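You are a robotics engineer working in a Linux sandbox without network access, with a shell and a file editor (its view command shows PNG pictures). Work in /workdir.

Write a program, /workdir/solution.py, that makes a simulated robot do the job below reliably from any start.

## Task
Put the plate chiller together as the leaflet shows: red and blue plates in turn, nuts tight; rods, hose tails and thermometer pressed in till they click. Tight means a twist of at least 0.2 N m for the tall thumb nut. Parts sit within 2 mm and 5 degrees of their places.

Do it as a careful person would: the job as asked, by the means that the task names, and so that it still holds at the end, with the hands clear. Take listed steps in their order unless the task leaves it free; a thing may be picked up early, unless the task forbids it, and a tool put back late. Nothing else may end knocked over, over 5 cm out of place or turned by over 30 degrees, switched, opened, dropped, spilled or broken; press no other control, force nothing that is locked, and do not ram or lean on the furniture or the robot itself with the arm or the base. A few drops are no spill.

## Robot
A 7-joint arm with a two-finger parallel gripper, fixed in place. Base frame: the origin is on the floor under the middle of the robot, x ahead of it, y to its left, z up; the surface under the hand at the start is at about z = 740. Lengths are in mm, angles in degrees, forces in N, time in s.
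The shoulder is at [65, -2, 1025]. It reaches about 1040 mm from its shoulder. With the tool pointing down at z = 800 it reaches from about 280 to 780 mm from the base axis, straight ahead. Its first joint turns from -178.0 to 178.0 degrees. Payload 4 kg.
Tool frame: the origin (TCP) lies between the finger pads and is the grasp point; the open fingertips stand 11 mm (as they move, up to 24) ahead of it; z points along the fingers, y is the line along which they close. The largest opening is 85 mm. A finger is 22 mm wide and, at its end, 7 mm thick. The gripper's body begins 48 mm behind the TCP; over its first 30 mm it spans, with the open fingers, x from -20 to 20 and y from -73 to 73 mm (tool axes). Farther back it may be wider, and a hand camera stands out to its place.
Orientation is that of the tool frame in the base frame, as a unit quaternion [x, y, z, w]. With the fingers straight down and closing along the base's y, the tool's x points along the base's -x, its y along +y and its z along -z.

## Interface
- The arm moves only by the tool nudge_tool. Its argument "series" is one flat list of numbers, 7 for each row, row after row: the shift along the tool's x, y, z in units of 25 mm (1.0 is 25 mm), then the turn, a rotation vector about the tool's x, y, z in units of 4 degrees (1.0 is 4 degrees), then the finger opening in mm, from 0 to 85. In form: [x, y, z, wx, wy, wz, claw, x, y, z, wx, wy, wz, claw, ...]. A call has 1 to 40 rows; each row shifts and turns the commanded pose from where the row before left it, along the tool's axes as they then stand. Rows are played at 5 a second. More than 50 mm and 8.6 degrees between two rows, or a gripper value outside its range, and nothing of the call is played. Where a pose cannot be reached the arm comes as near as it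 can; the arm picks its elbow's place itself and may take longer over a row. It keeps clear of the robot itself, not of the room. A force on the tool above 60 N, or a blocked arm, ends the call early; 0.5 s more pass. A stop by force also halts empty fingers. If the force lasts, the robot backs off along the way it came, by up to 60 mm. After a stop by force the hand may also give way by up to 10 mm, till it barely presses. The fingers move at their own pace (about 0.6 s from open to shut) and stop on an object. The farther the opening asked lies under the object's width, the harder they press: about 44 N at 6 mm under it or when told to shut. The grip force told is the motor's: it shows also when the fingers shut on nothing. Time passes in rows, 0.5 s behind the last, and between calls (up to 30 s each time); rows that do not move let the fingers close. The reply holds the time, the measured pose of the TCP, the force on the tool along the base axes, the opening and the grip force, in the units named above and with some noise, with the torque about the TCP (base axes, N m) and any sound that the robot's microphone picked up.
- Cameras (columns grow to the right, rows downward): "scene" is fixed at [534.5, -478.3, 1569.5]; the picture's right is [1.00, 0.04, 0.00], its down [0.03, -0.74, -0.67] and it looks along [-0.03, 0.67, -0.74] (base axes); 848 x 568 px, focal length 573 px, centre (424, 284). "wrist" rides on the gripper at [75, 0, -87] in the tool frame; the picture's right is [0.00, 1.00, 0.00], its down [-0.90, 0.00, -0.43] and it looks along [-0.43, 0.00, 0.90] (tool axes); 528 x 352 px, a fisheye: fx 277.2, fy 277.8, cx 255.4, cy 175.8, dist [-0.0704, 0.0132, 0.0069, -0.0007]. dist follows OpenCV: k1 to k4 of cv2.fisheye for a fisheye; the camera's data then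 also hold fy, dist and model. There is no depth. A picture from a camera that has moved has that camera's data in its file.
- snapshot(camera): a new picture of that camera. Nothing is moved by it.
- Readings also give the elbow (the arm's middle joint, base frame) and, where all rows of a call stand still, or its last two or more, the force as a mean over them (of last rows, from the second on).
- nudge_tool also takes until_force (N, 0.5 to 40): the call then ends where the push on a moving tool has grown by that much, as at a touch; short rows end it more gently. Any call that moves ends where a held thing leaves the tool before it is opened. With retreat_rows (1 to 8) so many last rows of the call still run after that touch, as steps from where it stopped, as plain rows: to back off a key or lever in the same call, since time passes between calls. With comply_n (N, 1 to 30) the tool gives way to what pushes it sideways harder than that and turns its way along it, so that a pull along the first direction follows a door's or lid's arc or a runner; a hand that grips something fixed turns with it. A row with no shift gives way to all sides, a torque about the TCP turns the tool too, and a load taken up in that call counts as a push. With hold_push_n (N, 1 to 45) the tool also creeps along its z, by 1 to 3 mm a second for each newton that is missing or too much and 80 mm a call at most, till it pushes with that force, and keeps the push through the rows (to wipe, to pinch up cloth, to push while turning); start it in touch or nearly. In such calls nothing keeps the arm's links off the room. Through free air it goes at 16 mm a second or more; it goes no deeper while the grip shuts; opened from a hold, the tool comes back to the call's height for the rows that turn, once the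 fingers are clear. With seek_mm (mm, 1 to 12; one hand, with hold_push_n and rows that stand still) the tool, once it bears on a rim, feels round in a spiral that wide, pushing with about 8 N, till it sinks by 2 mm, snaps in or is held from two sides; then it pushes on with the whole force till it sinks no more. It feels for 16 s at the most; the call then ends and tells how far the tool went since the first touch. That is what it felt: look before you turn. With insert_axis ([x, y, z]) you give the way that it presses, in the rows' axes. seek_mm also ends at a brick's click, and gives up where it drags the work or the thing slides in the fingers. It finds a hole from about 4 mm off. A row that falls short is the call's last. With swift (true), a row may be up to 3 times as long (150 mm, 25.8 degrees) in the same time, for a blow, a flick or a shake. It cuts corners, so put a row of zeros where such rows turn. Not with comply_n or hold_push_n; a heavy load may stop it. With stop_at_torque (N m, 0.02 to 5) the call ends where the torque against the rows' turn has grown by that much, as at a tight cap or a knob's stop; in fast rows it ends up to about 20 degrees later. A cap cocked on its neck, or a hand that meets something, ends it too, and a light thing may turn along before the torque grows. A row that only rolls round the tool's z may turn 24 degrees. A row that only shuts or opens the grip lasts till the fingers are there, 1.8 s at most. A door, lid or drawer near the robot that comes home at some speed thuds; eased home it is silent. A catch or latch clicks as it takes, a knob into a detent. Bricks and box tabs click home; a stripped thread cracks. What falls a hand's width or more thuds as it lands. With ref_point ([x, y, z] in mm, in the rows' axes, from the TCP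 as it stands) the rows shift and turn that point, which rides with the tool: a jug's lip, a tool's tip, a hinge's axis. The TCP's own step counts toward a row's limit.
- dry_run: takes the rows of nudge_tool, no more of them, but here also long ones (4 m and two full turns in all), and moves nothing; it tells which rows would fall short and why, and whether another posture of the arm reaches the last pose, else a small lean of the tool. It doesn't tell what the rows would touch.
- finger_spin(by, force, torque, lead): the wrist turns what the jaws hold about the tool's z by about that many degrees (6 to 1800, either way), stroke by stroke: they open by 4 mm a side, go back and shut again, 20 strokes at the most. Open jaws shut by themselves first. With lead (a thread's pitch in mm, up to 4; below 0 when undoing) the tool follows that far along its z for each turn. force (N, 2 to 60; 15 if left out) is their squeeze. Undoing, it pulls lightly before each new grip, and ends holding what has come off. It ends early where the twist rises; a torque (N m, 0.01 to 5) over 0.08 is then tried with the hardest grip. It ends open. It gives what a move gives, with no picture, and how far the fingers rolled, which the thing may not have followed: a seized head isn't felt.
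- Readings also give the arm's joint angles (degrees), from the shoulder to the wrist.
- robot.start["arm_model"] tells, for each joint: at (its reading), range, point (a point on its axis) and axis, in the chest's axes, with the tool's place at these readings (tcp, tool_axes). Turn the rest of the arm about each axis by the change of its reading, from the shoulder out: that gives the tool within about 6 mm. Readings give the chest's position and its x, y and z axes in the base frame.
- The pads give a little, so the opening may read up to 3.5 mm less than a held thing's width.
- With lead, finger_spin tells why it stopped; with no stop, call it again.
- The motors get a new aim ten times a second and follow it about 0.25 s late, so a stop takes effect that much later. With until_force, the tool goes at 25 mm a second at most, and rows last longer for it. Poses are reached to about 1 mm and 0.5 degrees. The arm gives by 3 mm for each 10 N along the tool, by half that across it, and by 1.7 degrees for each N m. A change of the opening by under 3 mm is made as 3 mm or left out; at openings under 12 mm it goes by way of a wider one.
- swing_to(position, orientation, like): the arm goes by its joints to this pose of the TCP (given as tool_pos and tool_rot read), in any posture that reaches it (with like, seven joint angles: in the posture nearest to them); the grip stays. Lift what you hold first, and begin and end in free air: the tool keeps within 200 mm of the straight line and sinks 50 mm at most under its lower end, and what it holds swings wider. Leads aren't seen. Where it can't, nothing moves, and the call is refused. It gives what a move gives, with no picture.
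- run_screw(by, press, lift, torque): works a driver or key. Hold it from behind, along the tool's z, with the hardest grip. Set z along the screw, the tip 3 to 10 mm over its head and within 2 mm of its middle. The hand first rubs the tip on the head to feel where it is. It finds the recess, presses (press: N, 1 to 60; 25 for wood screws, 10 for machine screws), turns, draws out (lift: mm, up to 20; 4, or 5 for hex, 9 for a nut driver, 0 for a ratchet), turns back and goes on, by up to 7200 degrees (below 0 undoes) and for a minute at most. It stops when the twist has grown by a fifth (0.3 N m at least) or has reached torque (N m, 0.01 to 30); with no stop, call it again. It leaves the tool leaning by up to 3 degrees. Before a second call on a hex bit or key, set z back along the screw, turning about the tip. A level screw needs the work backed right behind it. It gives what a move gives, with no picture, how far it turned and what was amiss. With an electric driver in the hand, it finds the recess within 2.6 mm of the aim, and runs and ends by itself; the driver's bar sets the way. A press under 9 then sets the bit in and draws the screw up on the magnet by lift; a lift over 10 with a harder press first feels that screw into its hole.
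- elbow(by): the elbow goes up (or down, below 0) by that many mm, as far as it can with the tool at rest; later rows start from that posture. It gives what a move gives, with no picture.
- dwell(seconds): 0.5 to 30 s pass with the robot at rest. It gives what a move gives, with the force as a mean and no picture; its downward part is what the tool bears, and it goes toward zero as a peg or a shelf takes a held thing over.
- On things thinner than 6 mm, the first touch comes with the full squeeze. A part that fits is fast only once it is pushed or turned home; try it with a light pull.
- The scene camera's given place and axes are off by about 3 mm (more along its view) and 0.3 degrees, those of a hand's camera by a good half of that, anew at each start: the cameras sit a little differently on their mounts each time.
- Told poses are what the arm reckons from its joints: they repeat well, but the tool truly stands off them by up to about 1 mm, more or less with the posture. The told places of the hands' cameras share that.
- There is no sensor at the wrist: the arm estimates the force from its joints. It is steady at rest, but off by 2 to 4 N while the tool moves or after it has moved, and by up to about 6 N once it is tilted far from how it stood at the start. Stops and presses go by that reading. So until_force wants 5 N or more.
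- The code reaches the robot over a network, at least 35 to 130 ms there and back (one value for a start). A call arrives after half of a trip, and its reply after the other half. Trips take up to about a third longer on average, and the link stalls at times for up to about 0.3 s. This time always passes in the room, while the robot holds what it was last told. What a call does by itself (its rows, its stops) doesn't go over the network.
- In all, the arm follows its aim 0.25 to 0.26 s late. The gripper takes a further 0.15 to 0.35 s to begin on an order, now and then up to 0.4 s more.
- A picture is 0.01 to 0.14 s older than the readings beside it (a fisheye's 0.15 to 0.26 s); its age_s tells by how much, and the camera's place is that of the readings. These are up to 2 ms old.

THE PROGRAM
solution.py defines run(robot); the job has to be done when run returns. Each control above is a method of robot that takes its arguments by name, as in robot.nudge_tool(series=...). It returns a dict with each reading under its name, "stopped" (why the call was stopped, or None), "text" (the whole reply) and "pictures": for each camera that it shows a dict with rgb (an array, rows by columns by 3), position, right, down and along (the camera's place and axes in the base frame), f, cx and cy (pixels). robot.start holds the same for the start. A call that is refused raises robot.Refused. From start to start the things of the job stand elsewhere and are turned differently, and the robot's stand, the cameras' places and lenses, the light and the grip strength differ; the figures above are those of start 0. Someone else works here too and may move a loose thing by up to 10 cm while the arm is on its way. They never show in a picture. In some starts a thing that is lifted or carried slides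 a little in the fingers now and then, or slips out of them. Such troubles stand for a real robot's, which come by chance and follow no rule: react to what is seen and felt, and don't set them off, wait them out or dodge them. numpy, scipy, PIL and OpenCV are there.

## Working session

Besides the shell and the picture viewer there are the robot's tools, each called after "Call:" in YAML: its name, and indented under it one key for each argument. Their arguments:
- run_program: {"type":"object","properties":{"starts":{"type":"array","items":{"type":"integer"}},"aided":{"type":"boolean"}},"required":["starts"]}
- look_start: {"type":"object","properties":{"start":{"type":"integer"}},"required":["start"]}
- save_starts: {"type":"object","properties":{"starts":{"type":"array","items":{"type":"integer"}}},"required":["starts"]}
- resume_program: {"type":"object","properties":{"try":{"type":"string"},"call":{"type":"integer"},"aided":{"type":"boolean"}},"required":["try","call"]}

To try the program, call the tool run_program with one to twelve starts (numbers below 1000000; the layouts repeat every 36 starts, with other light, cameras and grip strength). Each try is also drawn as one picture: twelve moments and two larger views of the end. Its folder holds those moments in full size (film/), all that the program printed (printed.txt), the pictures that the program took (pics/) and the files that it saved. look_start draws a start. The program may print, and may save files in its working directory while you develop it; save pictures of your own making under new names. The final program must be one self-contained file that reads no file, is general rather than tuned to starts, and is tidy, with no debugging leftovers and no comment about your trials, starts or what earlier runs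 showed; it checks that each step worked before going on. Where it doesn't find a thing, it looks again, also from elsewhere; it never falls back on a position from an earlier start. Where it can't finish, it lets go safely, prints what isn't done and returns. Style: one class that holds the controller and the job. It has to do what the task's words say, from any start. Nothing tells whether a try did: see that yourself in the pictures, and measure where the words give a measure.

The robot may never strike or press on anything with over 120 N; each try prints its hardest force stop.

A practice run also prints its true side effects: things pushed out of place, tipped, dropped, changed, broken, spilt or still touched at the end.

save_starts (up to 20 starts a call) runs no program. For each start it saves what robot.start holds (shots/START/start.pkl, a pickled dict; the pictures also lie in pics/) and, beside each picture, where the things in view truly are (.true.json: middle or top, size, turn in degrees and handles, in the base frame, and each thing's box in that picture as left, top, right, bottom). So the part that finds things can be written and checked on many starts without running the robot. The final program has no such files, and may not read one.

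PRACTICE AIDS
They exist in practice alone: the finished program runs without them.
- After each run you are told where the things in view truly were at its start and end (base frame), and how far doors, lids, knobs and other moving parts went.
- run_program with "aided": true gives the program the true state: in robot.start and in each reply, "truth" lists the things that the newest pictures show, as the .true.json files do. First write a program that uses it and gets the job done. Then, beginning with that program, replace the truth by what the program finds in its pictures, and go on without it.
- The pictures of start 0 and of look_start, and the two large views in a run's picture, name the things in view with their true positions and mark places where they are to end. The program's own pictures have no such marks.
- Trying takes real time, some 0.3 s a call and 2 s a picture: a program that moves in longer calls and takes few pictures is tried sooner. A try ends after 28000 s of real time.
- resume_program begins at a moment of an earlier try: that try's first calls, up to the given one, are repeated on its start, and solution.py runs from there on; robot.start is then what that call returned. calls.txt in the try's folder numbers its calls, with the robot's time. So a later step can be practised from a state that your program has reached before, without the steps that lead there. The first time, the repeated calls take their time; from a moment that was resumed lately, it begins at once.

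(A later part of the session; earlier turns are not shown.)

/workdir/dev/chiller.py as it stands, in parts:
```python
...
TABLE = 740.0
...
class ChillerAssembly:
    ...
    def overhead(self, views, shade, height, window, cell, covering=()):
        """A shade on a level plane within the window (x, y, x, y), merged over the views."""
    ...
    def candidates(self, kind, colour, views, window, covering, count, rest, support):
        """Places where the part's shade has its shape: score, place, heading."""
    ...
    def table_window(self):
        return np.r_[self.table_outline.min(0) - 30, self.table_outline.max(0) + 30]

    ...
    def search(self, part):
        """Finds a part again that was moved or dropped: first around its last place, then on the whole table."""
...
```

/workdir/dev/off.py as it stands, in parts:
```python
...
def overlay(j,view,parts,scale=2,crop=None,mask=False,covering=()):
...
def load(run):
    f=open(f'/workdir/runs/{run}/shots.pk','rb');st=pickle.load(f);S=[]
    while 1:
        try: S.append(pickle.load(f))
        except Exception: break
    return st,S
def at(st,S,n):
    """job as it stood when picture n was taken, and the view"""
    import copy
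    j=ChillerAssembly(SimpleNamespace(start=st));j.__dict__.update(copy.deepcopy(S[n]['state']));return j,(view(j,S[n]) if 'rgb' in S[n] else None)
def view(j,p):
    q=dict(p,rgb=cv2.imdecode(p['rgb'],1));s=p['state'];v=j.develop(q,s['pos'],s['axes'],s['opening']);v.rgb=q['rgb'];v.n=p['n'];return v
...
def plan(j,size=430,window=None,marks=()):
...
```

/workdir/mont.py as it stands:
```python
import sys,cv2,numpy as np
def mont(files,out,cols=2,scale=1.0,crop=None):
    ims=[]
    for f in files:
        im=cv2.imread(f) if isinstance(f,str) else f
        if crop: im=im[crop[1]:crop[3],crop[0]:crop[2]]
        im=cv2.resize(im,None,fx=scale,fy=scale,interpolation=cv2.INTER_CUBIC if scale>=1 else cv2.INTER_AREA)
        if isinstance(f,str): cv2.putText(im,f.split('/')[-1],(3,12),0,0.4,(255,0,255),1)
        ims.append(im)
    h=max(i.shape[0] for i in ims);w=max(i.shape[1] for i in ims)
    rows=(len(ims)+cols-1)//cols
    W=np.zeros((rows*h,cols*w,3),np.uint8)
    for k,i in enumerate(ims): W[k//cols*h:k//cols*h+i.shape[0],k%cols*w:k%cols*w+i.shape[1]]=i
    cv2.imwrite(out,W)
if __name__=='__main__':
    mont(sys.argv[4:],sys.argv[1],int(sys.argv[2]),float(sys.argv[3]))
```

View /workdir/v/a.png

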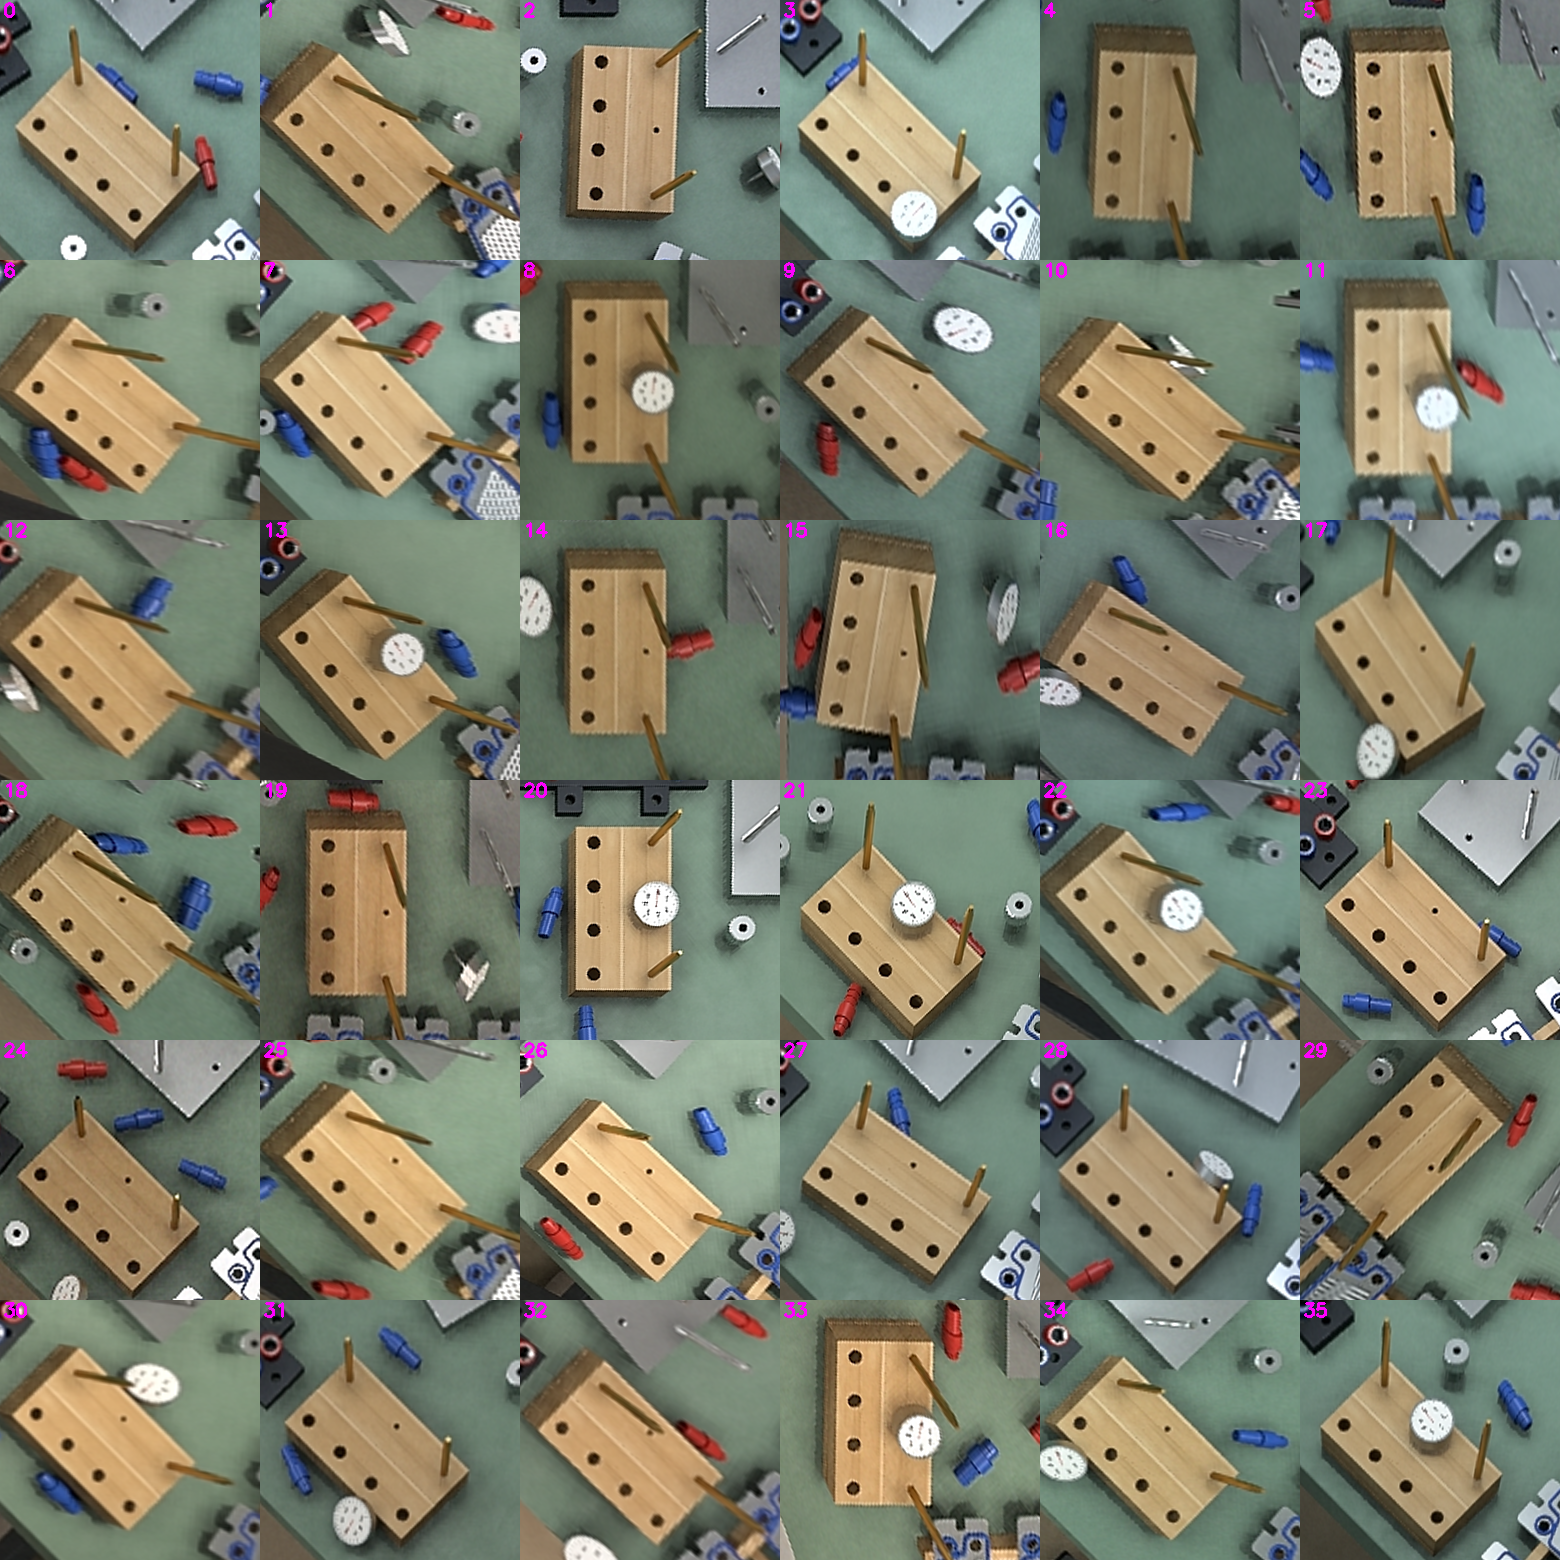

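```bash
cd /workdir; sed -n '150,330p' runs/015_start3/log.txt | grep -v 'travel:' | cut -c1-150 | head -90; echo; grep -v 'travel:' runs/015_start6/log.txt | cut -c1-150 | awk '$1>170 || /tail|thermo|block/' | head -90
```

```text
 392.5     feel: short -0.5 at [378.2 400.9 790.2] e[ 0.2  0.2 -0.5] ()
 393.6     confirm: #44 True red hose tail [392.8 421.8 749. ] y-138.5 t90.0 m0.37
 396.0     feel: short -1.2 at [379.1 399.2 761.3] e[ 0.1  0.3 -1.2] ()
 399.0    take: open 49.9 F34 at [ 8.2 25.5 13.6]
 404.6     swing: [49.9 34.9 -1.9 85.9  1.2 59.1 79.6]
 409.5    feel: short 2.9 at [490.4 443.9 762.4] e[ 0.2 -0.2  2.9] (5.0, 3.0)
 412.8    plan_turn: to [548.8 439.7 768.8] lean 50 width 18 cpu 73
 412.8    take red hose tail [455.3 390.8 749. ] y-142.9 t90.0 m0.51 lean 40 open 34 cost 4.4
 422.8     feel: short 0.1 at [411.4 357.1 799.2] e[ 0.2 -0.3  0.1] ()
 423.8     confirm: #45 False red hose tail [455.3 390.8 749. ] y-142.9 t90.0 m0.18
 423.8     !! take the red hose tail is not where it was [411.5 357.2 799.2] [ 48.   39.8  -3.4 133.6 -18.3 -34.3   6.2]
 425.8    search red hose tail [455.3 390.8 749. ] y-142.9 t90.0 m0.18
 434.1       swing: [ 45.6  34.6  -0.1  80.4   0.1  65.  -45.9]
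 439.5    search: #47 red hose tail [460.7 395.3 749. ] y-133.3 t90.0 m0.45
 439.5    plan_turn: to [216.5 599.4 768.8] lean 50 width 18 cpu 77
 439.5    take red hose tail [460.7 395.3 749. ] y-133.3 t90.0 m0.45 lean 40 open 34 cost 4.1
 448.8     feel: short -0.2 at [423.3 354.5 798.9] e[ 0.6 -0.5 -0.2] ()
 449.9     confirm: #48 True red hose tail [461.  395.8 749. ] y-132.7 t90.0 m0.43
 452.9     feel: short -0.6 at [441.7 375.5 767.2] e[ 0.3  0.8 -0.2] ()
 455.2    take: open 18.0 F33 at [ 9.8  0.  32. ]
 464.0    feel: short 0.7 at [216.8 599.8 766.5] e[0.3 0.4 0.7] (5.0, 3.0)
 467.4    take red hose tail [235.1 600.  740. ] y-34.2 t0.0 m0.43 lean 0 open 29 cost 0.1
 474.5     feel: short 0.0 at [235.  600.4 827.3] e[-0.1  0.4  0. ] ()
 475.6     confirm: #49 True red hose tail [234.3 600.5 740. ] y-34.2 t0.0 m0.37
 478.2     feel: short 0.1 at [234.3 601.4 793.4] e[-0.   0.9  0.1] ()
 480.5    take: open 13.3 F33 at [-0.9  0.  53.6]
 485.2     sight_hold: #50 at [-0.9  0.  55.3] m0.46 tilt 0.0
 485.2     confirm: #50 True pressure plate [408.6 259.1 740. ] y133.5 t0.0 m0.59
 487.0    line_up: miss [ -0.3  -0.8 -17. ]
 488.7    feel: short 0.1 at [354.3 296.6 806.4] e[-0.5  0.5  0.1] (7.0, 3.0)
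 490.1    feel: short 6.5 at [354.8 297.3 805.8] e[-0.   1.2  6.5] (22.0, 2.0)
 500.9          > [353.6 296.  824.8] F [-1.9, 0.3, 4.5] g 0.0 ['heard: snap', 'stopped in row 17: touch']
 500.9     feel: short 18.8 at [353.6 296.  824.8] e[-0.4  0.5 18.8] (40.0, 2.0)
 501.6    press_home: clicked True
 501.6  install: done cpu 78 wall 1009
 501.6  install ('tail', None)
 501.6    plan_turn: to [547.7 439.4 767.1] lean 55 width 18 cpu 82
 501.6    take blue hose tail [618.5 168.5 749. ] y-49.7 t90.0 m0.45 lean 35 open 34 cost 5.1
 514.1     feel: short -0.9 at [649.5 133.2 796. ] e[ 0.3  0.8 -0.8] ()
 515.2     confirm: #51 True blue hose tail [618.9 170.9 749. ] y-50.9 t90.0 m0.35
 518.1     feel: short -1.6 at [635.7 150.5 766.5] e[-0.3  0.6 -1.4] ()
 520.4    take: open 17.7 F33 at [-11.7  -0.   29.6]
 523.8     swing: [  0.9  64.3  -0.2  35.6 -27.3 102.1 -52.5]
 530.6    feel: short 1.7 at [547.7 439.9 765.8] e[0.  0.5 1.7] (5.0, 3.0)
 534.0    take blue hose tail [558.9 427.7 740. ] y-27.4 t0.0 m0.35 lean 0 open 29 cost 0.1
 537.9      swing: [  65.7   77.8    3.4   18.7   47.5  105.8 -109.7]
 545.6     feel: short -0.7 at [558.9 427.8 826.6] e[-0.   0.1 -0.7] ()
 546.6     confirm: #52 True blue hose tail [558.5 428.  740. ] y-27.4 t0.0 m0.41
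 549.2     feel: short -0.4 at [559.1 427.8 792.9] e[ 0.6 -0.2 -0.4] ()
 551.7    take: open 13.6 F33 at [-0.4  0.  53. ]
 555.2      swing: [40.4 55.8 -0.5 43.6  0.4 80.8  6.9]
 559.1     sight_hold: #53 at [-0.4 -0.  52.9] m0.40 tilt 0.0
 559.1     confirm: #53 True pressure plate [408.9 259.8 740. ] y133.1 t0.0 m0.59
 561.1    line_up: miss [ -0.6   0.4 -16.1]
 563.2         > [376.4 316.6 805.3] F [-0.9, -0.3, 1.9] g 13.6 ['stopped in row 6: touch']
 563.2    feel: short 1.4 at [376.4 316.6 805.3] e[0.4 0.5 1.4] (7.0, 3.0)
 564.8    feel: short 8.1 at [376.5 317.  805. ] e[0.5 0.9 8.1] (22.0, 2.0)
 575.4          > [376.5 316.8 824.7] F [-8.1, -6.1, 38.4] g 0.0 ['heard: snap']
 575.4     feel: short 18.7 at [376.5 316.8 824.7] e[ 0.7  0.4 18.7] (40.0, 2.0)
 576.9    press_home: clicked True
 576.9  install: done cpu 83 wall 1140
 576.9  install ('tail', None)
 576.9    plan_turn: to [548.1 438.2 770.3] lean 45 width 18 cpu 86
 576.9    take red hose tail [504.  467.1 749. ] y-138.2 t90.0 m0.37 lean 45 open 34 cost 6.6
 584.0     feel: short -0.6 at [459.1 427.  796.6] e[ 0.3  0.3 -0.4] ()
 585.1     confirm: #54 True red hose tail [502.3 467.  749. ] y-137.4 t90.0 m0.41
 588.1     feel: short -0.8 at [480.2 446.6 765.8] e[ 0.2  0.1 -0.9] ()
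 590.4    take: open 18.0 F33 at [ 9.5 -0.  33.3]
 597.9         > [548.5 438.4 770.3] F [-0.1, 0.7, 2.4] g 18.0 ['stopped in row 9: touch']
 597.9    feel: short 3.0 at [548.5 438.4 770.3] e[0.4 0.2 3. ] (5.0, 3.0)
 601.4    take red hose tail [559.7 425.7 740. ] y-8.5 t0.0 m0.41 lean 0 open 29 cost 0.1
 608.1     feel: short -0.3 at [560.4 425.8 827. ] e[ 0.7  0.1 -0.3] ()
 609.1     confirm: #55 True red hose tail [559.2 425.9 740. ] y-8.5 t0.0 m0.42
 611.7     feel: short -0.4 at [560.  426.3 792.9] e[ 0.8  0.4 -0.4] ()
 614.2    take: open 13.6 F33 at [-0.8 -0.  53.1]
 618.3     sight_hold: #56 at [-0.8  0.  52.7] m0.44 tilt 0.0
 618.3     confirm: #56 True pressure plate [408.5 260.2 740. ] y132.9 t0.0 m0.57
 620.4    line_up: miss [ -0.6  -0.2 -16.4]
 622.2    feel: short 1.6 at [463.7 223.8 805.3] e[0.6 0.2 1.6] (7.0, 3.0)
 623.5         > [464.3 223.4 804.3] F [-3.9, -3.0, 16.5] g 13.6 ['heard: snap']
 623.5    feel: short 7.6 at [464.3 223.4 804.3] e[ 1.2 -0.2  7.6] (22.0, 2.0)
 628.1  install: done cpu 86 wall 1223
 628.1  install ('tail', None)
 628.1    plan_turn: to [683.3 204.2 766. ] lean 0 width 18 cpu 90
 628.1    take blue hose tail [714.4 241.5 749. ] y-9.0 t90.0 m0.46 lean 0 open 34 cost 3.8
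 637.4     feel: short 0.4 at [734.3 237.3 794.6] e[-0.8 -0.9  0.4] ()
 638.4     confirm: #57 True blue hose tail [714.  241.6 749. ] y-9.1 t90.0 m0.43
 640.8     feel: short 0.4 at [733.9 237.5 766.4] e[-0.8 -0.8  0.4] ()
 643.1    take: open 18.0 F33 at [-20.3   0.   17.5]
 648.8         > [683.1 203.4 766.3] F [0.4, 0.7, 1.7] g 18.0 ['stopped in row 9: touch']

      leaflet [611.1 484.2 740. ] y-42.2 t28.7 m0.58
      pressure plate [285.2 336.6 740. ] y135.1 t0.0 m0.72
      base [483.3 397.9 740. ] y132.4 t0.0 m0.73
      block [435.1 147.4 740. ] y-39.0 t0.0 m0.54
      red gasket plate [294.  707.8 754. ] y124.8 t0.0 m0.74
      red gasket plate [364.5 757.  754. ] y124.9 t0.0 m0.72
      red gasket plate [153.  609.4 754. ] y125.0 t0.0 m0.75
      red gasket plate [223.5 658.4 754. ] y124.9 t0.0 m0.72
      blue gasket plate [682.9  44.5 754. ] y157.7 t0.0 m0.71
      blue gasket plate [651.  -35.1 754. ] y157.9 t0.0 m0.62
      blue gasket plate [715.8 124.1 754. ] y157.7 t0.0 m0.67
      blue gasket plate [748.5 203.6 754. ] y157.7 t0.0 m0.67
      guide rod [401.7 210.8 754. ] y-39.0 t0.0 m0.49
      guide rod [505.  128.7 754. ] y-39.0 t0.0 m0.57
      red hose tail [450.5  60.  749. ] y146.0 t90.0 m0.56
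      red hose tail [274.4 440.9 749. ] y3.3 t90.0 m0.45
      blue hose tail [386.4 120.1 749. ] y-75.7 t90.0 m0.54
      blue hose tail [254.5 255.1 749. ] y-162.8 t90.0 m0.46
      thermometer [609.9 211.6 742.5] y75.3 t43.6 m0.49
      thumb nut [614.8 411.5 740. ] y0.0 t0.0 m0.65
      thumb nut [618.9 320.  740. ] y0.0 t0.0 m0.62
      thumb nut [481.2 248.3 740. ] y0.0 t0.0 m0.50
      thumb nut [418.3 534.8 740. ] y0.0 t0.0 m0.49
      red rack [258.8 683.2 740. ] y124.8 t0.0 m0.00
      blue rack [699.7  84.3 740. ] y157.7 t0.0 m0.00
 129.0  install ('tail', None)
 129.0    take blue hose tail [254.5 255.1 749. ] y-162.8 t90.0 m0.46 lean 0 open 34 cost 0.8
 137.9     confirm: #14 True blue hose tail [254.2 255.4 749. ] y-163.4 t90.0 m0.49
 151.3    plan_turn: None blue hose tail [386.4 120.1 749. ] y-75.7 t90.0 m0.54
 151.3    plan_turn: None red hose tail [450.5  60.  749. ] y146.0 t90.0 m0.56
 151.3    take red hose tail [274.4 440.9 749. ] y3.3 t90.0 m0.45 lean 40 open 34 cost 11.7
 170.8     confirm: #15 True red hose tail [274.4 440.9 749. ] y2.5 t90.0 m0.44
 173.8     feel: short -1.3 at [303.  441.  765.9] e[-0.1 -1.2 -1.5] ()
 176.1    take: open 18.1 F43 at [10.7  0.  31.4]
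 180.4     swing: [ 44.   55.2  -3.7  59.  -23.6  96.  139.7]
 189.3    feel: short 0.5 at [266.7 474.2 766.3] e[-0.   0.2  0.5] (5.0, 3.0)
 192.3    take red hose tail [283.7 475.2 740. ] y-166.4 t0.0 m0.44 lean 0 open 29 cost 0.1
 199.8     feel: short 0.4 at [283.5 475.  827.7] e[-0.2 -0.2  0.4] ()
 200.9     confirm: #16 True red hose tail [282.6 474.9 740. ] y-166.4 t0.0 m0.46
 203.5     feel: short 0.1 at [282.5 475.  793.4] e[-0.1  0.1  0.1] ()
 205.8    take: open 13.5 F43 at [-0.1  0.  53.5]
 209.1     sight_hold: #17 at [-0.1  0.  53.5] m0.45 tilt 0.1
 209.1     confirm: #17 True pressure plate [285.3 336.1 740. ] y134.9 t0.0 m0.62
 211.1    line_up: miss [  0.5   0.7 -15.9]
 212.8    feel: short 1.3 at [229.8 371.1 805.8] e[0.2 0.4 1.3] (7.0, 3.0)
 214.2         > [230.2 370.5 804.7] F [0.2, -2.0, 17.5] g 13.5 ['heard: snap']
 214.2    feel: short 7.2 at [230.2 370.5 804.7] e[ 0.6 -0.2  7.2] (22.0, 2.0)
 218.4  install: done cpu 31 wall 441
 218.4  install ('tail', None)
 218.4    plan_turn: None blue hose tail [386.4 120.1 749. ] y-75.7 t90.0 m0.54
 218.4    plan_turn: None red hose tail [450.5  60.  749. ] y146.0 t90.0 m0.56
 218.4    plan_turn: to [318.8 458.5 768.8] lean 50 width 18 cpu 38
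 218.4    take blue hose tail [434.4 330.7 749. ] y-162.5 t90.0 m0.49 lean 40 open 34 cost 7.5
 234.2     feel: short -0.3 at [381.7 313.5 798.6] e[ 0.1 -0.5 -0.5] ()
 235.2     confirm: #18 False blue hose tail [434.4 330.7 749. ] y-162.5 t90.0 m0.12
 235.2     !! take the blue hose tail is not where it was [381.5 313.5 799. ] [ 61.4  39.5  -1.6 137.1 130.9  38.6   4.9]
 237.2    search blue hose tail [434.4 330.7 749. ] y-162.5 t90.0 m0.12
 252.5    search: #20 blue hose tail [432.7 339.4 749. ] y-161.8 t90.0 m0.44
 252.5    plan_turn: None blue hose tail [386.4 120.1 749. ] y-75.7 t90.0 m0.54
 252.5    plan_turn: None red hose tail [450.5  60.  749. ] y146.0 t90.0 m0.56
 252.5    plan_turn: to [318.7 458.3 768.8] lean 50 width 18 cpu 44
 252.5    take blue hose tail [432.7 339.4 749. ] y-161.8 t90.0 m0.44 lean 40 open 34 cost 7.5
 266.0     feel: short -0.0 at [380.1 321.5 798.9] e[ 0.  -0.5 -0.2] ()
 267.3     confirm: #21 True blue hose tail [435.2 339.6 749. ] y-163.0 t90.0 m0.51
 270.4     feel: short 0.1 at [407.9 331.2 767.6] e[ 0.2 -0.   0.2] ()
 272.9    take: open 17.3 F43 at [-10.    0.   32.7]
 286.7    feel: short 1.9 at [319.1 458.8 767.7] e[0.4 0.5 1.9] (5.0, 3.0)
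 290.0    take blue hose tail [335.4 450.6 740. ] y121.5 t0.0 m0.51 lean 0 open 29 cost 0.1
 298.4     feel: short 0.1 at [335.7 451.  827.4] e[0.3 0.4 0.1] ()
 299.5     confirm: #22 True blue hose tail [334.6 450.  740. ] y121.5 t0.0 m0.47
 302.1     feel: short 0.2 at [335.2 450.7 793.5] e[0.6 0.7 0.2] ()
 304.4    take: open 13.5 F43 at [-0.9  0.  53.4]
 307.8      swing: [57.7 37.  -1.3 81.7  0.9 61.6  2.6]
 310.8     sight_hold: #23 at [-0.9  0.  53.1] m0.42 tilt 0.1
 310.8     confirm: #23 True pressure plate [284.9 336.  740. ] y135.2 t0.0 m0.62
 312.9    line_up: miss [ -0.2  -0.4 -16. ]
 314.6    feel: short 1.5 at [250.2 391.7 805.6] e[0.1 0.  1.5] (7.0, 3.0)
 316.0         > [250.7 391.7 804.4] F [0.0, -2.1, 16.7] g 13.5 ['heard: snap']
 316.0    feel: short 7.3 at [250.7 391.7 804.4] e[0.6 0.  7.3] (22.0, 2.0)
 320.2  install: done cpu 45 wall 657
 320.2  install ('tail', None)
 320.2    plan_turn: None blue hose tail [386.4 120.1 749. ] y-75.7 t90.0 m0.54
 320.2    plan_turn: None red hose tail [450.5  60.  749. ] y146.0 t90.0 m0.56
 320.2    !! fetch there is no way to grip the blue hose tail [251.4 392.1 844. ] [ 63.   31.6  -1.2 105.4   0.9  42.8  -9.8]
 325.4    search blue hose tail [386.4 120.1 749. ] y-75.7 t90.0 m0.54
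 335.6    search: #25 blue hose tail [385.8 119.9 749. ] y-75.1 t90.0 m0.55
 335.6    plan_turn: None blue hose tail [385.8 119.9 749. ] y-75.1 t90.0 m0.55
 335.6    plan_turn: None red hose tail [450.5  60.  749. ] y146.0 t90.0 m0.56
 335.6    !! fetch there is no way to grip the blue hose tail [387.6  86.6 928.6] [ 23.1  12.7   9.9 116.3  -2.5  51.1  49.2]
 339.5    search blue hose tail [385.8 119.9 749. ] y-75.1 t90.0 m0.55
```

```bash
cd /workdir; grep -v 'travel:' runs/015_start7/log.txt | cut -c1-150 | awk '/tail|thermo|block|!!|swing/' | head -90; echo; grep -n -B12 -A3 '!!' runs/015_start18/log.txt | cut -c1-150 | head -40
```

```text
   7.2   swing: [77.8 21.6 -0.2 82.4  0.4 48.  -0.3]
      block [475.4 142.8 740. ] y-46.4 t0.0 m0.47
      red hose tail [517.7 241.  749. ] y-146.7 t90.0 m0.50
      red hose tail [532.2 183.7 749. ] y47.4 t90.0 m0.49
      blue hose tail [405.8 133.8 749. ] y-60.6 t90.0 m0.52
      blue hose tail [610.4 274.5 749. ] y42.3 t90.0 m0.49
      thermometer [635.  238.7 742.5] y-130.0 t43.6 m0.55
  70.9      swing: [ 45.1  23.7  -0.8 105.8   0.1  50.4  93.3]
  88.2      swing: [27.9 27.4 -0.6 99.5  0.5 53.2 -0.3]
 141.4  install ('tail', None)
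 141.4    take blue hose tail [405.8 133.8 749. ] y-60.6 t90.0 m0.52 lean 0 open 20 cost 14.9
 153.0     confirm: #14 True blue hose tail [405.6 133.8 749. ] y-60.2 t90.0 m0.53
 155.3     !! take the fingers met something beside the blue hose tail [426.4  95.6 783.3] [ 26.2  34.6  16.1 119.2 -18.9  28.6 -56.1]
 157.3    search blue hose tail [405.6 133.8 749. ] y-60.2 t90.0 m0.53
 167.0    search: #16 blue hose tail [405.4 132.8 749. ] y-59.5 t90.0 m0.50
 167.0    take blue hose tail [405.4 132.8 749. ] y-59.5 t90.0 m0.50 lean 0 open 20 cost 14.7
 181.4     confirm: #17 True blue hose tail [405.4 133.7 749. ] y-60.2 t90.0 m0.55
 183.6     !! take the fingers met something beside the blue hose tail [425.8  95.6 783.3] [ 28.4  35.   19.6 119.5 -23.4  29.4 -51.5]
 185.6    search blue hose tail [405.4 133.7 749. ] y-60.2 t90.0 m0.55
 188.5       swing: [ 15.1  20.    0.7 111.9  -0.4  48.3 -74.1]
 197.8    search: #19 blue hose tail [405.1 132.8 749. ] y-59.2 t90.0 m0.53
 197.8    take blue hose tail [405.1 132.8 749. ] y-59.2 t90.0 m0.53 lean 0 open 58 cost 13.7
 208.3     confirm: #20 True blue hose tail [403.9 131.3 749. ] y-58.7 t90.0 m0.50
 222.9    take red hose tail [532.2 183.7 749. ] y47.4 t90.0 m0.49 lean 35 open 34 cost 7.0
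 232.1       !! move the hand did not get where it was sent [557.9 225.5 906.8] [ 34.1  67.6  21.4  26.5  -5.5 117.3  25.1]
 232.9    take red hose tail [532.2 183.7 749. ] y47.4 t90.0 m0.49 lean 35 open 34 cost 7.0
 240.9     confirm: #21 True red hose tail [530.8 182.6 749. ] y49.4 t90.0 m0.54
 256.4    take red hose tail [710.2 -99.4 740. ] y-16.7 t0.0 m0.54 lean 0 open 29 cost 0.1
 260.1      swing: [-37.1  50.1  -1.6  83.8 -65.8  61.7 125.4]
 267.0     confirm: #22 True red hose tail [709.5 -98.7 740. ] y-16.7 t0.0 m0.40
 275.9      swing: [-8.7 55.7  0.1 43.9 -0.1 80.5  6.9]
 299.6  install ('tail', None)
 299.6    take red hose tail [517.7 241.  749. ] y-146.7 t90.0 m0.50 lean 0 open 34 cost 0.1
 307.9     confirm: #24 True red hose tail [515.7 241.1 749. ] y-146.6 t90.0 m0.44
 320.6    take blue hose tail [360.  448.5 749. ] y-89.2 t90.0 m0.50 lean 40 open 34 cost 6.1
 332.1     confirm: #25 True blue hose tail [358.4 449.1 749. ] y-89.5 t90.0 m0.47
 346.1     swing: [ 36.4  27.7   0.1 117.8 -76.5  32.4 121.2]
 359.2    take blue hose tail [133.2 651.  740. ] y-89.6 t0.0 m0.47 lean 0 open 29 cost 0.1
 367.1     confirm: #26 True blue hose tail [132.3 651.2 740. ] y-89.6 t0.0 m0.46
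 387.1  install ('tail', None)
 387.1    take red hose tail [582.1 210.7 749. ] y-146.9 t90.0 m0.44 lean 40 open 34 cost 4.6
 396.8     confirm: #28 True red hose tail [583.1 209.4 749. ] y-146.3 t90.0 m0.42
 409.4     swing: [ 12.7  25.4  -1.4 123.1  61.8 -13.7 -45.3]
 422.1    take red hose tail [ 710.6 -100.9  740. ] y115.9 t0.0 m0.42 lean 0 open 29 cost 0.1
 427.7      swing: [-33.1  70.6  -0.7  31.9 -45.6  97.4 -67. ]
 434.8     confirm: #29 True red hose tail [709.9 -99.9 740. ] y115.9 t0.0 m0.40
 465.2  install ('tail', None)
 465.2    take blue hose tail [610.4 274.5 749. ] y42.3 t90.0 m0.49 lean 0 open 34 cost 3.8
 476.4     confirm: #31 True blue hose tail [610.4 273.5 749. ] y43.9 t90.0 m0.46
 491.6    take blue hose tail [565.6 175.1 749. ] y102.1 t90.0 m0.46 lean 35 open 34 cost 6.7
 500.2     confirm: #32 True blue hose tail [567.7 175.7 749. ] y103.0 t90.0 m0.36
 510.0      !! send the blue hose tail slipped out of the fingers [ 704.5 -118.2  816.8] [-45.3  78.2 -41.7  47.  -13.   73.5 107. ]
 513.0    search blue hose tail [ 709.9 -101.1  789.8] y72.4 t0.3 m0.36
 517.2       swing: [-33.1  65.6  -2.   47.2 -50.6  87.7 116.2]
 529.2       swing: [ -8.   53.8   1.   42.6  -0.8  83.9 -45.1]
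 534.7    search: #34 blue hose tail [ 617.1 -145.4  749. ] y-32.6 t90.0 m0.49
 534.7    take blue hose tail [ 617.1 -145.4  749. ] y-32.6 t90.0 m0.49 lean 0 open 34 cost 0.3
 545.0     confirm: #35 True blue hose tail [ 616.4 -145.   749. ] y-32.4 t90.0 m0.53
 559.3    take blue hose tail [711.8 -74.3 749. ] y-92.6 t90.0 m0.53 lean 35 open 34 cost 5.5
 565.8     confirm: #36 True blue hose tail [711.  -72.9 749. ] y-92.8 t90.0 m0.47
 583.9    take blue hose tail [ 709.7 -101.4  740. ] y-28.8 t0.0 m0.47 lean 0 open 29 cost 0.1
 589.4      swing: [-36.6  47.7  -1.2  89.7 -71.   57.1 128.1]
 596.7     confirm: #37 True blue hose tail [ 709.2 -100.4  740. ] y-28.8 t0.0 m0.44
 606.3      swing: [-8.8 55.7  0.3 43.8 -0.3 80.5 -4.9]
 633.6  install ('thermometer', None)
 633.6    take thermometer [635.  238.7 742.5] y-130.0 t43.6 m0.55 lean 44 open 60 cost 2.0
 640.7     confirm: #39 False thermometer [635.  238.7 742.5] y-130.0 t43.6 m0.31
 640.7     !! take the thermometer is not where it was [607.3 205.4 788.3] [-20.7  56.3 -39.8 112.3  11.2  -9.9  43.1]
 642.8    search thermometer [635.  238.7 742.5] y-130.0 t43.6 m0.31
 649.9       swing: [  4.9  32.8  -0.9 111.2 -86.   28.6 121.3]
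 659.6       swing: [ 22.9  45.9   0.4  58.7  -0.2  75.4 -45.4]
 665.1    search: #41 thermometer [639.6 232.7 742.5] y-145.0 t43.6 m0.42
 665.1    take thermometer [639.6 232.7 742.5] y-145.0 t43.6 m0.42 lean 44 open 60 cost 0.9
 675.6     confirm: #42 True thermometer [638.5 231.7 742.5] y-146.2 t43.6 m0.35

79- 149.6     feel: short 0.9 at [497.9 -47.1 795.2] e[-0.6 -0.8  0.9] ()
80- 150.7     confirm: #14 True red hose tail [498.8 -45.3 749. ] y122.6 t90.0 m0.49
81- 153.3     feel: short 1.2 at [498.4 -45.6 767.3] e[-0.4 -0.3  1.2] ()
82- 155.8    take: open 12.4 F48 at [-0.1  0.  18.4]
83- 157.5    travel: [547.9 -47.2 791.4] e[-0.3 -0.3  1.3] j[ 16. -16. -39.]
84- 160.1         > [548.1 -47.4 767.2] F [0.7, 0.3, 0.9] g 12.4 ['stopped in row 9: touch']
85- 160.1    feel: short 4.1 at [548.1 -47.4 767.2] e[-0.1 -0.5  4.1] (5.0, 3.0)
86- 163.7    plan_turn: to [520.6 160.3 791.4] lean 45 width 13 cpu 27
87- 163.7    take blue hose tail [480.7 146.7 749. ] y-6.3 t90.0 m0.46 lean 45 open 29 cost 12.2
88- 170.9          > [555.6 121.9 862.2] F [0.5, -0.6, -2.6] g 28.4 ['out of reach, approached as far as the arm can: row 12 (row 12: joint 6 at its e
89- 171.8           > [555.1 122.  872.9] F [-0.1, -0.2, -2.5] g 28.4 ['out of reach, approached as far as the arm can: row 1 (row 1: joint 6 at its e
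90- 172.6           > [556.3 121.4 880.1] F [-0.3, -1.2, -2.9] g 28.4 ['out of reach, approached as far as the arm can: row 1 (row 1: joint 6 at its e
91: 172.6       !! move the hand did not get where it was sent [556.3 121.4 880.1] [  4.7  69.7 -11.9  31.6  -2.6 117.6 -23.7]
92- 173.4       > [556.6 121.  887.2] F [0.5, -0.5, -3.3] g 28.4 ['out of reach, approached as far as the arm can: row 1 (row 1: joint 6 at its end (1
93- 173.4    plan_turn: to [520.6 160.3 791.4] lean 45 width 13 cpu 29
94- 173.4    take blue hose tail [480.7 146.7 749. ] y-6.3 t90.0 m0.46 lean 45 open 29 cost 12.2
95- 177.1          > [556.1 122.4 885.4] F [0.9, 0.1, -2.1] g 28.4 ['out of reach, approached as far as the arm can: row 2 (row 2: joint 6 at its end 
96- 178.0           > [556.5 122.7 893.3] F [0.2, -1.3, -2.7] g 28.4 ['out of reach, approached as far as the arm can: row 1 (row 1: joint 6 at its en
97- 178.8           > [556.5 121.8 898.5] F [-0.3, 0.2, -3.3] g 28.4 ['out of reach, approached as far as the arm can: row 1 (row 1: joint 6 at its en
98: 178.8       !! move the hand did not get where it was sent [556.5 121.8 898.5] [  4.8  67.7 -11.   32.   -3.7 118.1 -23.4]
99- 179.6       > [557.9 121.2 907.1] F [0.6, 0.0, -2.3] g 28.4 ['out of reach, approached as far as the arm can: row 1 (row 1: joint 6 at its end (1 
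100- 179.6    plan_turn: to [520.6 160.3 791.4] lean 45 width 13 cpu 32
101- 179.6    take blue hose tail [480.7 146.7 749. ] y-6.3 t90.0 m0.46 lean 45 open 29 cost 12.2
102- 183.3          > [558.6 123.2 901.9] F [-0.3, 0.4, -2.1] g 28.4 ['out of reach, approached as far as the arm can: row 2 (row 2: joint 6 at its en
103- 184.1           > [559.  122.7 909.8] F [0.2, 0.8, -3.6] g 28.4 ['out of reach, approached as far as the arm can: row 1 (row 1: joint 6 at its en
104- 184.9           > [559.  122.9 915.6] F [1.3, -0.8, -2.9] g 28.4 ['out of reach, approached as far as the arm can: row 1 (row 1: joint 6 at its e
105: 184.9       !! move the hand did not get where it was sent [559.  122.9 915.6] [  3.7  65.7 -14.   32.9  -2.4 117.5 -24.8]
106- 185.8       > [558.4 122.2 920.9] F [0.3, -0.2, -3.9] g 28.4 ['out of reach, approached as far as the arm can: row 1 (row 1: joint 6 at its end (
107- 185.8    plan_turn: to [520.6 160.3 791.4] lean 45 width 13 cpu 34
108- 185.8    take blue hose tail [480.7 146.7 749. ] y-6.3 t90.0 m0.46 lean 45 open 29 cost 12.2
109- 189.4          > [559.2 124.  915.1] F [-0.3, 0.3, -1.1] g 28.4 ['out of reach, approached as far as the arm can: row 2 (row 2: joint 6 at its en
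110- 191.3            > [558.3 124.2 921.6] F [-0.6, 0.2, -3.4] g 28.4 ['out of reach, approached as far as the arm can: row 1 (row 1: joint 6 at its 
111- 192.1            > [558.  124.7 922.8] F [0.1, 0.5, -2.5] g 28.4 ['out of reach, approached as far as the arm can: row 1 (row 1: joint 6 at its e
112: 192.1        !! move the hand did not get where it was sent [558.  124.7 922.8] [  3.6  64.7 -14.6  33.5  -2.3 117.3 -24.5]
113- 193.0       > [557.9 124.5 928.4] F [-0.1, 0.4, -2.6] g 28.4 ['out of reach, approached as far as the arm can: row 1 (row 1: joint 6 at its end (
114- 193.0    plan_turn: to [520.6 160.3 791.4] lean 45 width 13 cpu 37
115- 193.0    take blue hose tail [480.7 146.7 749. ] y-6.3 t90.0 m0.46 lean 45 open 29 cost 12.2
116- 196.8          > [558.5 125.4 920.8] F [-0.2, -0.7, -2.1] g 28.4 ['out of reach, approached as far as the arm can: row 2 (row 2: joint 6 at its e
117- 198.6            > [557.2 125.8 923.7] F [0.4, -1.4, -2.9] g 28.4 ['out of reach, approached as far as the arm can: row 1 (row 1: joint 6 at its 
118- 199.4            > [557.2 126.3 923.9] F [0.7, -1.1, -2.9] g 28.4 ['out of reach, approached as far as the arm can: row 1 (row 1: joint 6 at its 
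```

```bash
cd /workdir; cat > /tmp/a.py <<'E'
import re,glob,numpy as np
for f in sorted(glob.glob('runs/01[45]_*/log.txt')):
    out=[];at=None;kind=None;n=0
    for l in open(f):
        m=re.search(r' take (?:red |blue |thumb |guide |pressure )?(\w+)',l)
        if m: kind=m[1]
        m=re.search(r'take: open.* at \[(.*)\]',l)
        if m: at=np.array(m[1].split(),float);n+=1
        m=re.search(r'(?:sight_hold: #\d+|feel_hold:) at \[(.*?)\]',l)
        if m and at is not None:
            d=np.array(m[1].split(),float)-at
            if np.linalg.norm(d)>2: out.append('%d:%s %.0f'%(n,kind,np.linalg.norm(d)))
        if '!!' in l and 'slipped' in l: out.append('%d:%s OUT'%(n,kind))
        if '!!' in l and 'not where' in l: out.append('(%d moved %s)'%(n,kind))
    print(f[5:-8],n,out)
E
python3 /tmp/a.py; grep -n -B8 '!!.*slipped' runs/015_start3/log.txt runs/015_start7/log.txt | cut -c20-170
```

```text
014_start0 15 ['1:rod 3', '2:rod 3', '5:gasket 8', '11:plate 5']
014_start13 15 ['2:rod 6']
014_start2 2 []
014_start21 16 ['(0 moved the)', '1:rod 3', '1:rod 6', '2:rod 6', '(3 moved the)', '7:gasket 3', '(11 moved the)', '(12 moved the)', '(14 moved the)']
015_start12 13 ['13:thermometer 6']
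015_start14 12 ['(6 moved the)']
015_start16 12 ['9:hose 4', '11:hose 18', '(11 moved the)', '12:thermometer 3']
015_start17 12 ['7:hose 6', '9:hose 2', '11:hose 10', '12:thermometer 3']
015_start18 3 []
015_start19 12 ['(2 moved the)']
015_start22 12 ['4:hose 2', '12:thermometer 5']
015_start24 14 ['(3 moved the)', '(3 moved the)']
015_start3 18 ['(0 moved the)', '2:rod 3', '5:hose OUT', '(7 moved the)', '15:hose OUT', '(18 moved the)', '(18 moved the)', '(18 moved the)']
015_start6 7 ['(5 moved the)']
015_start7 16 ['12:hose OUT', '(15 moved the)', '16:thermometer 6']
015_start8 14 ['(10 moved the)', '14:thermometer 5']
.txt-124- 305.6      swing: [  65.4   77.7    4.7   18.9   45.8  107.1 -110.9]
.txt-125- 311.6     travel: [560.7 424.9 849.6] e[-0.1 -0.5  0.3] j[-35.  32. -15.]
.txt-126- 313.1     feel: short 0.1 at [560.9 425.  827.4] e[ 0.1 -0.4  0.1] ()
.txt-127- 314.2     confirm: #40 True red hose tail [560.1 425.4 740. ] y114.5 t0.0 m0.40
.txt-128- 316.8     feel: short -0.4 at [560.4 425.  792.9] e[ 0.3 -0.4 -0.4] ()
.txt-129- 319.1    take: open 13.9 F33 at [ 0.1  0.  52.9]
.txt-130- 322.7      swing: [40.2 55.4 -0.2 44.5  0.3 80.  -0.6]
.txt-131- 325.3          > [353.9 295.9 856.9] F [-0.5, 1.4, 2.2] g 0.0 ['stopped in row 11: the held thing left the tool']
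.txt:132: 325.3       !! send the red hose tail slipped out of the fingers [353.9 295.9 856.9] [ 41.7  28.8  -4.4 107.7   2.8  43.7   0.6]

.txt-260- 652.0    plan_turn: to [677.2 182.7 767.1] lean 55 width 18 cpu 93
.txt-261- 652.0    take blue hose tail [674.6 221.2 749. ] y-69.0 t90.0 m0.43 lean 35 open 34 cost 5.6
.txt-262- 657.5     travel: [695.3 164.3 814.6] e[-0.9 -0.9 -0.3] j[  9. -40. -61.]
.txt-263- 659.1     feel: short -0.3 at [690.7 176.1 796.1] e[-0.9 -0.9 -0.7] ()
.txt-264- 660.1     confirm: #58 True blue hose tail [673.4 221.2 749. ] y-67.8 t90.0 m0.34
.txt-265- 663.0     feel: short -0.2 at [682.8 195.7 767.6] e[-0.8 -0.4 -0.3] ()
.txt-266- 665.5    take: open 17.7 F33 at [-11.7   0.   31. ]
.txt-267- 670.9         > [679.9 186.9 790.2] F [-0.2, -0.7, 1.7] g 0.0 ['stopped in row 25: the held thing left the tool']
.txt:268: 670.9      !! send the blue hose tail slipped out of the fingers [679.9 186.9 790.2] [-23.6  65.4 -35.6  84.8 -37.3  29.9  85.9]

.txt-224- 491.6    plan_turn: to [ 704.2 -118.   767.1] lean 55 width 18 cpu 56
.txt-225- 491.6    take blue hose tail [565.6 175.1 749. ] y102.1 t90.0 m0.46 lean 35 open 34 cost 6.7
.txt-226- 496.8     travel: [552.7 233.8 813.4] e[-0.3  0.  -1.5] j[-8. 37. 43.]
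.txt-227- 499.2     feel: short -0.9 at [555.8 221.  796.1] e[ 0.1 -0.4 -0.7] ()
.txt-228- 500.2     confirm: #32 True blue hose tail [567.7 175.7 749. ] y103.0 t90.0 m0.36
.txt-229- 503.2     feel: short -1.0 at [562.  201.8 767. ] e[ 0.4 -0.4 -0.9] ()
.txt-230- 505.6    take: open 18.0 F39 at [-11.7  -0.   30.2]
.txt-231- 510.0         > [ 704.5 -118.2  816.8] F [2.0, 0.3, 0.1] g 0.0 ['stopped in row 19: the held thing left the tool']
.txt:232: 510.0      !! send the blue hose tail slipped out of the fingers [ 704.5 -118.2  816.8] [-45.3  78.2 -41.7  47.  -13.   73.5 107. ]
```

```bash
cd /workdir; cat > /tmp/a.py <<'E'
import sys; sys.path.insert(0,'/workdir/dev')
from off import *
ims=[]
st,S=load('015_start6')
for n,c in ((24,[386,120,749]),(25,[386,120,749]),(5,[420,90,749])):
    j,v=at(st,S,n)
    ims.append(overlay(j,v,j.parts,3,crop=(np.array(c,float),(500,500))))
ims.append(plan(j if 0 else at(st,S,24)[0],500,np.array([300,0,550,250.])))
st,S=load('015_start7')
for n in (14,20,16):
    j,v=at(st,S,n)
    ims.append(overlay(j,v,j.parts,3,crop=(np.array([420,110,749.]),(500,500))))
ims.append(plan(j,500,np.array([330,20,580,270.])))
mont(ims,'/workdir/v/a.png',4)
E
python3 /tmp/a.py; grep -B6 -m1 'met something' runs/015_start7/log.txt | cut -c1-170
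```

```text
 141.4    take blue hose tail [405.8 133.8 749. ] y-60.6 t90.0 m0.52 lean 0 open 20 cost 14.9
 150.3     travel: [424.8  95.8 816.5] e[ 0.2 -0.4  0.2] j[ 19. -16. -59.]
 151.9     feel: short 0.0 at [425.8  96.3 794.3] e[1.2 0.1 0. ] ()
 153.0     confirm: #14 True blue hose tail [405.6 133.8 749. ] y-60.2 t90.0 m0.53
 155.3          > [426.4  95.6 783.3] F [-0.5, 1.4, 1.5] g 19.1 ['stopped in row 4: touch']
 155.3     feel: short 17.2 at [426.4  95.6 783.3] e[ 1.6 -0.8 17.2] ()
 155.3     !! take the fingers met something beside the blue hose tail [426.4  95.6 783.3] [ 26.2  34.6  16.1 119.2 -18.9  28.6 -56.1]
```

View /workdir/v/a.png

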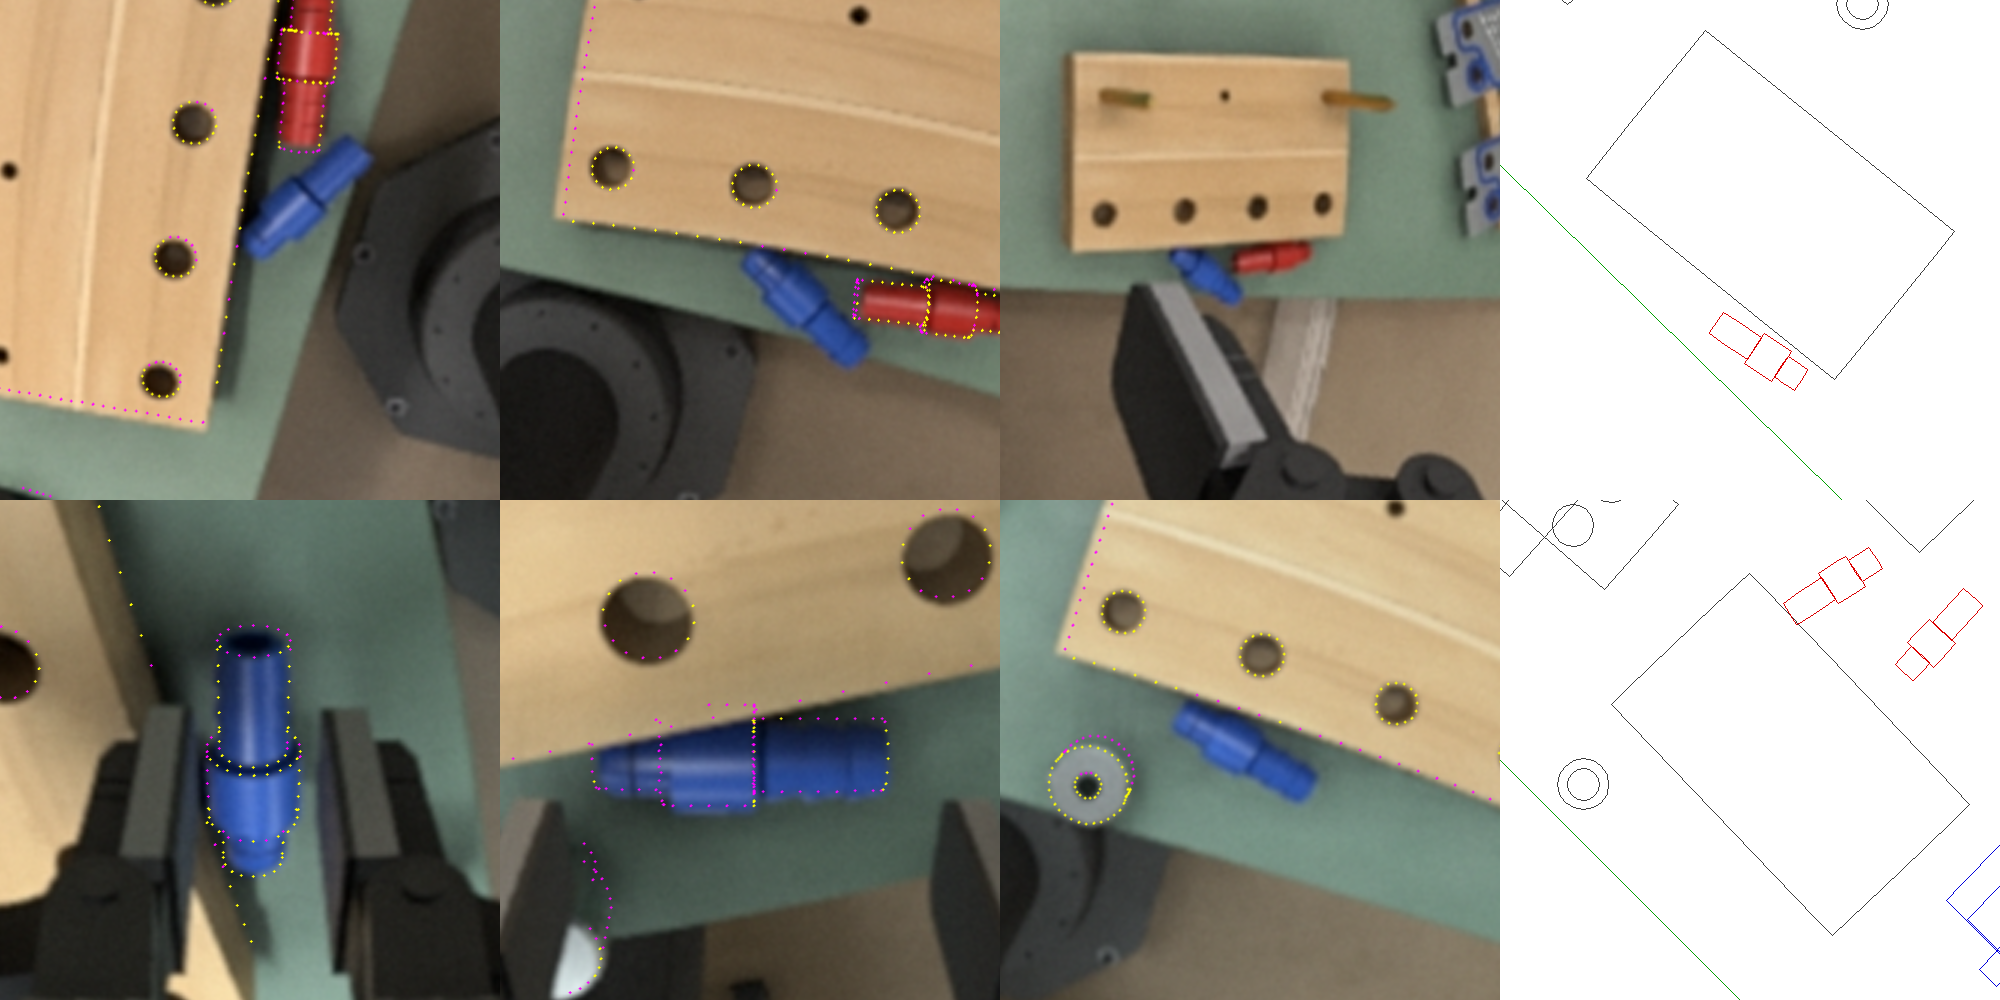

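```bash
cd /workdir; cat >> dev/off.py <<'E'
import glob,os,copy
def surveys(pattern='01[4-9]_*'):
    return [os.path.basename(os.path.dirname(f)) for f in sorted(glob.glob(f'/workdir/runs/{pattern}/shots.pk'))]
def after_survey(run):
    """job with leaflet, cover and mount as after calibration, and the ten views"""
    st,S=load(run)
    k=next(i for i,s in enumerate(S) if np.any(s['state']['mount']))
    j,_=at(st,S,k);V=[view(j,S[i]) for i in range(k)]
    full=at(st,S,next(i for i,s in enumerate(S) if s['state']['base'] is not None and any(p.kind=='rack' for p in s['state']['parts'])))[0]
    j.parts=[p for p in j.parts if p.kind in('leaflet','cover')];j.base=j.block=None
    return j,V,full
E
cat > /tmp/a.py <<'E'
import sys; sys.path.insert(0,'/workdir/dev')
from off import *
import json,collections
C=collections.Counter()
for s in range(36):
    T=json.load(open(f'/workdir/shots/{s}/pics/000_scene.true.json'));T=T if isinstance(T,list) else T['things']
    for t in T:
        if t['tilt'] or (t['foot_top_z'][0] not in (740,754)): print(s,t)
j,V,full=after_survey('015_start3')
w=np.array([400,-100,750,250.])
im=j.overhead(V,'wood',765,w,1.0,j.parts)
im2=j.overhead(V,'light',765,w,1.0,j.parts)
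cv2.imwrite('/workdir/v/a.png',cv2.resize(np.uint8(np.clip(np.hstack([im*255,im2*120]),0,255))[::-1],None,fx=2,fy=2))
for c in j.candidates('block',None,V,j.table_window(),j.parts,4,(0,25),TABLE): print(c)
E
python3 /tmp/a.py
```

```text
(0.6665698289871216, array([530.9,  93. ]), np.float64(136.0))
(0.4201580882072449, array([575.9,  51. ]), np.float64(140.0))
```

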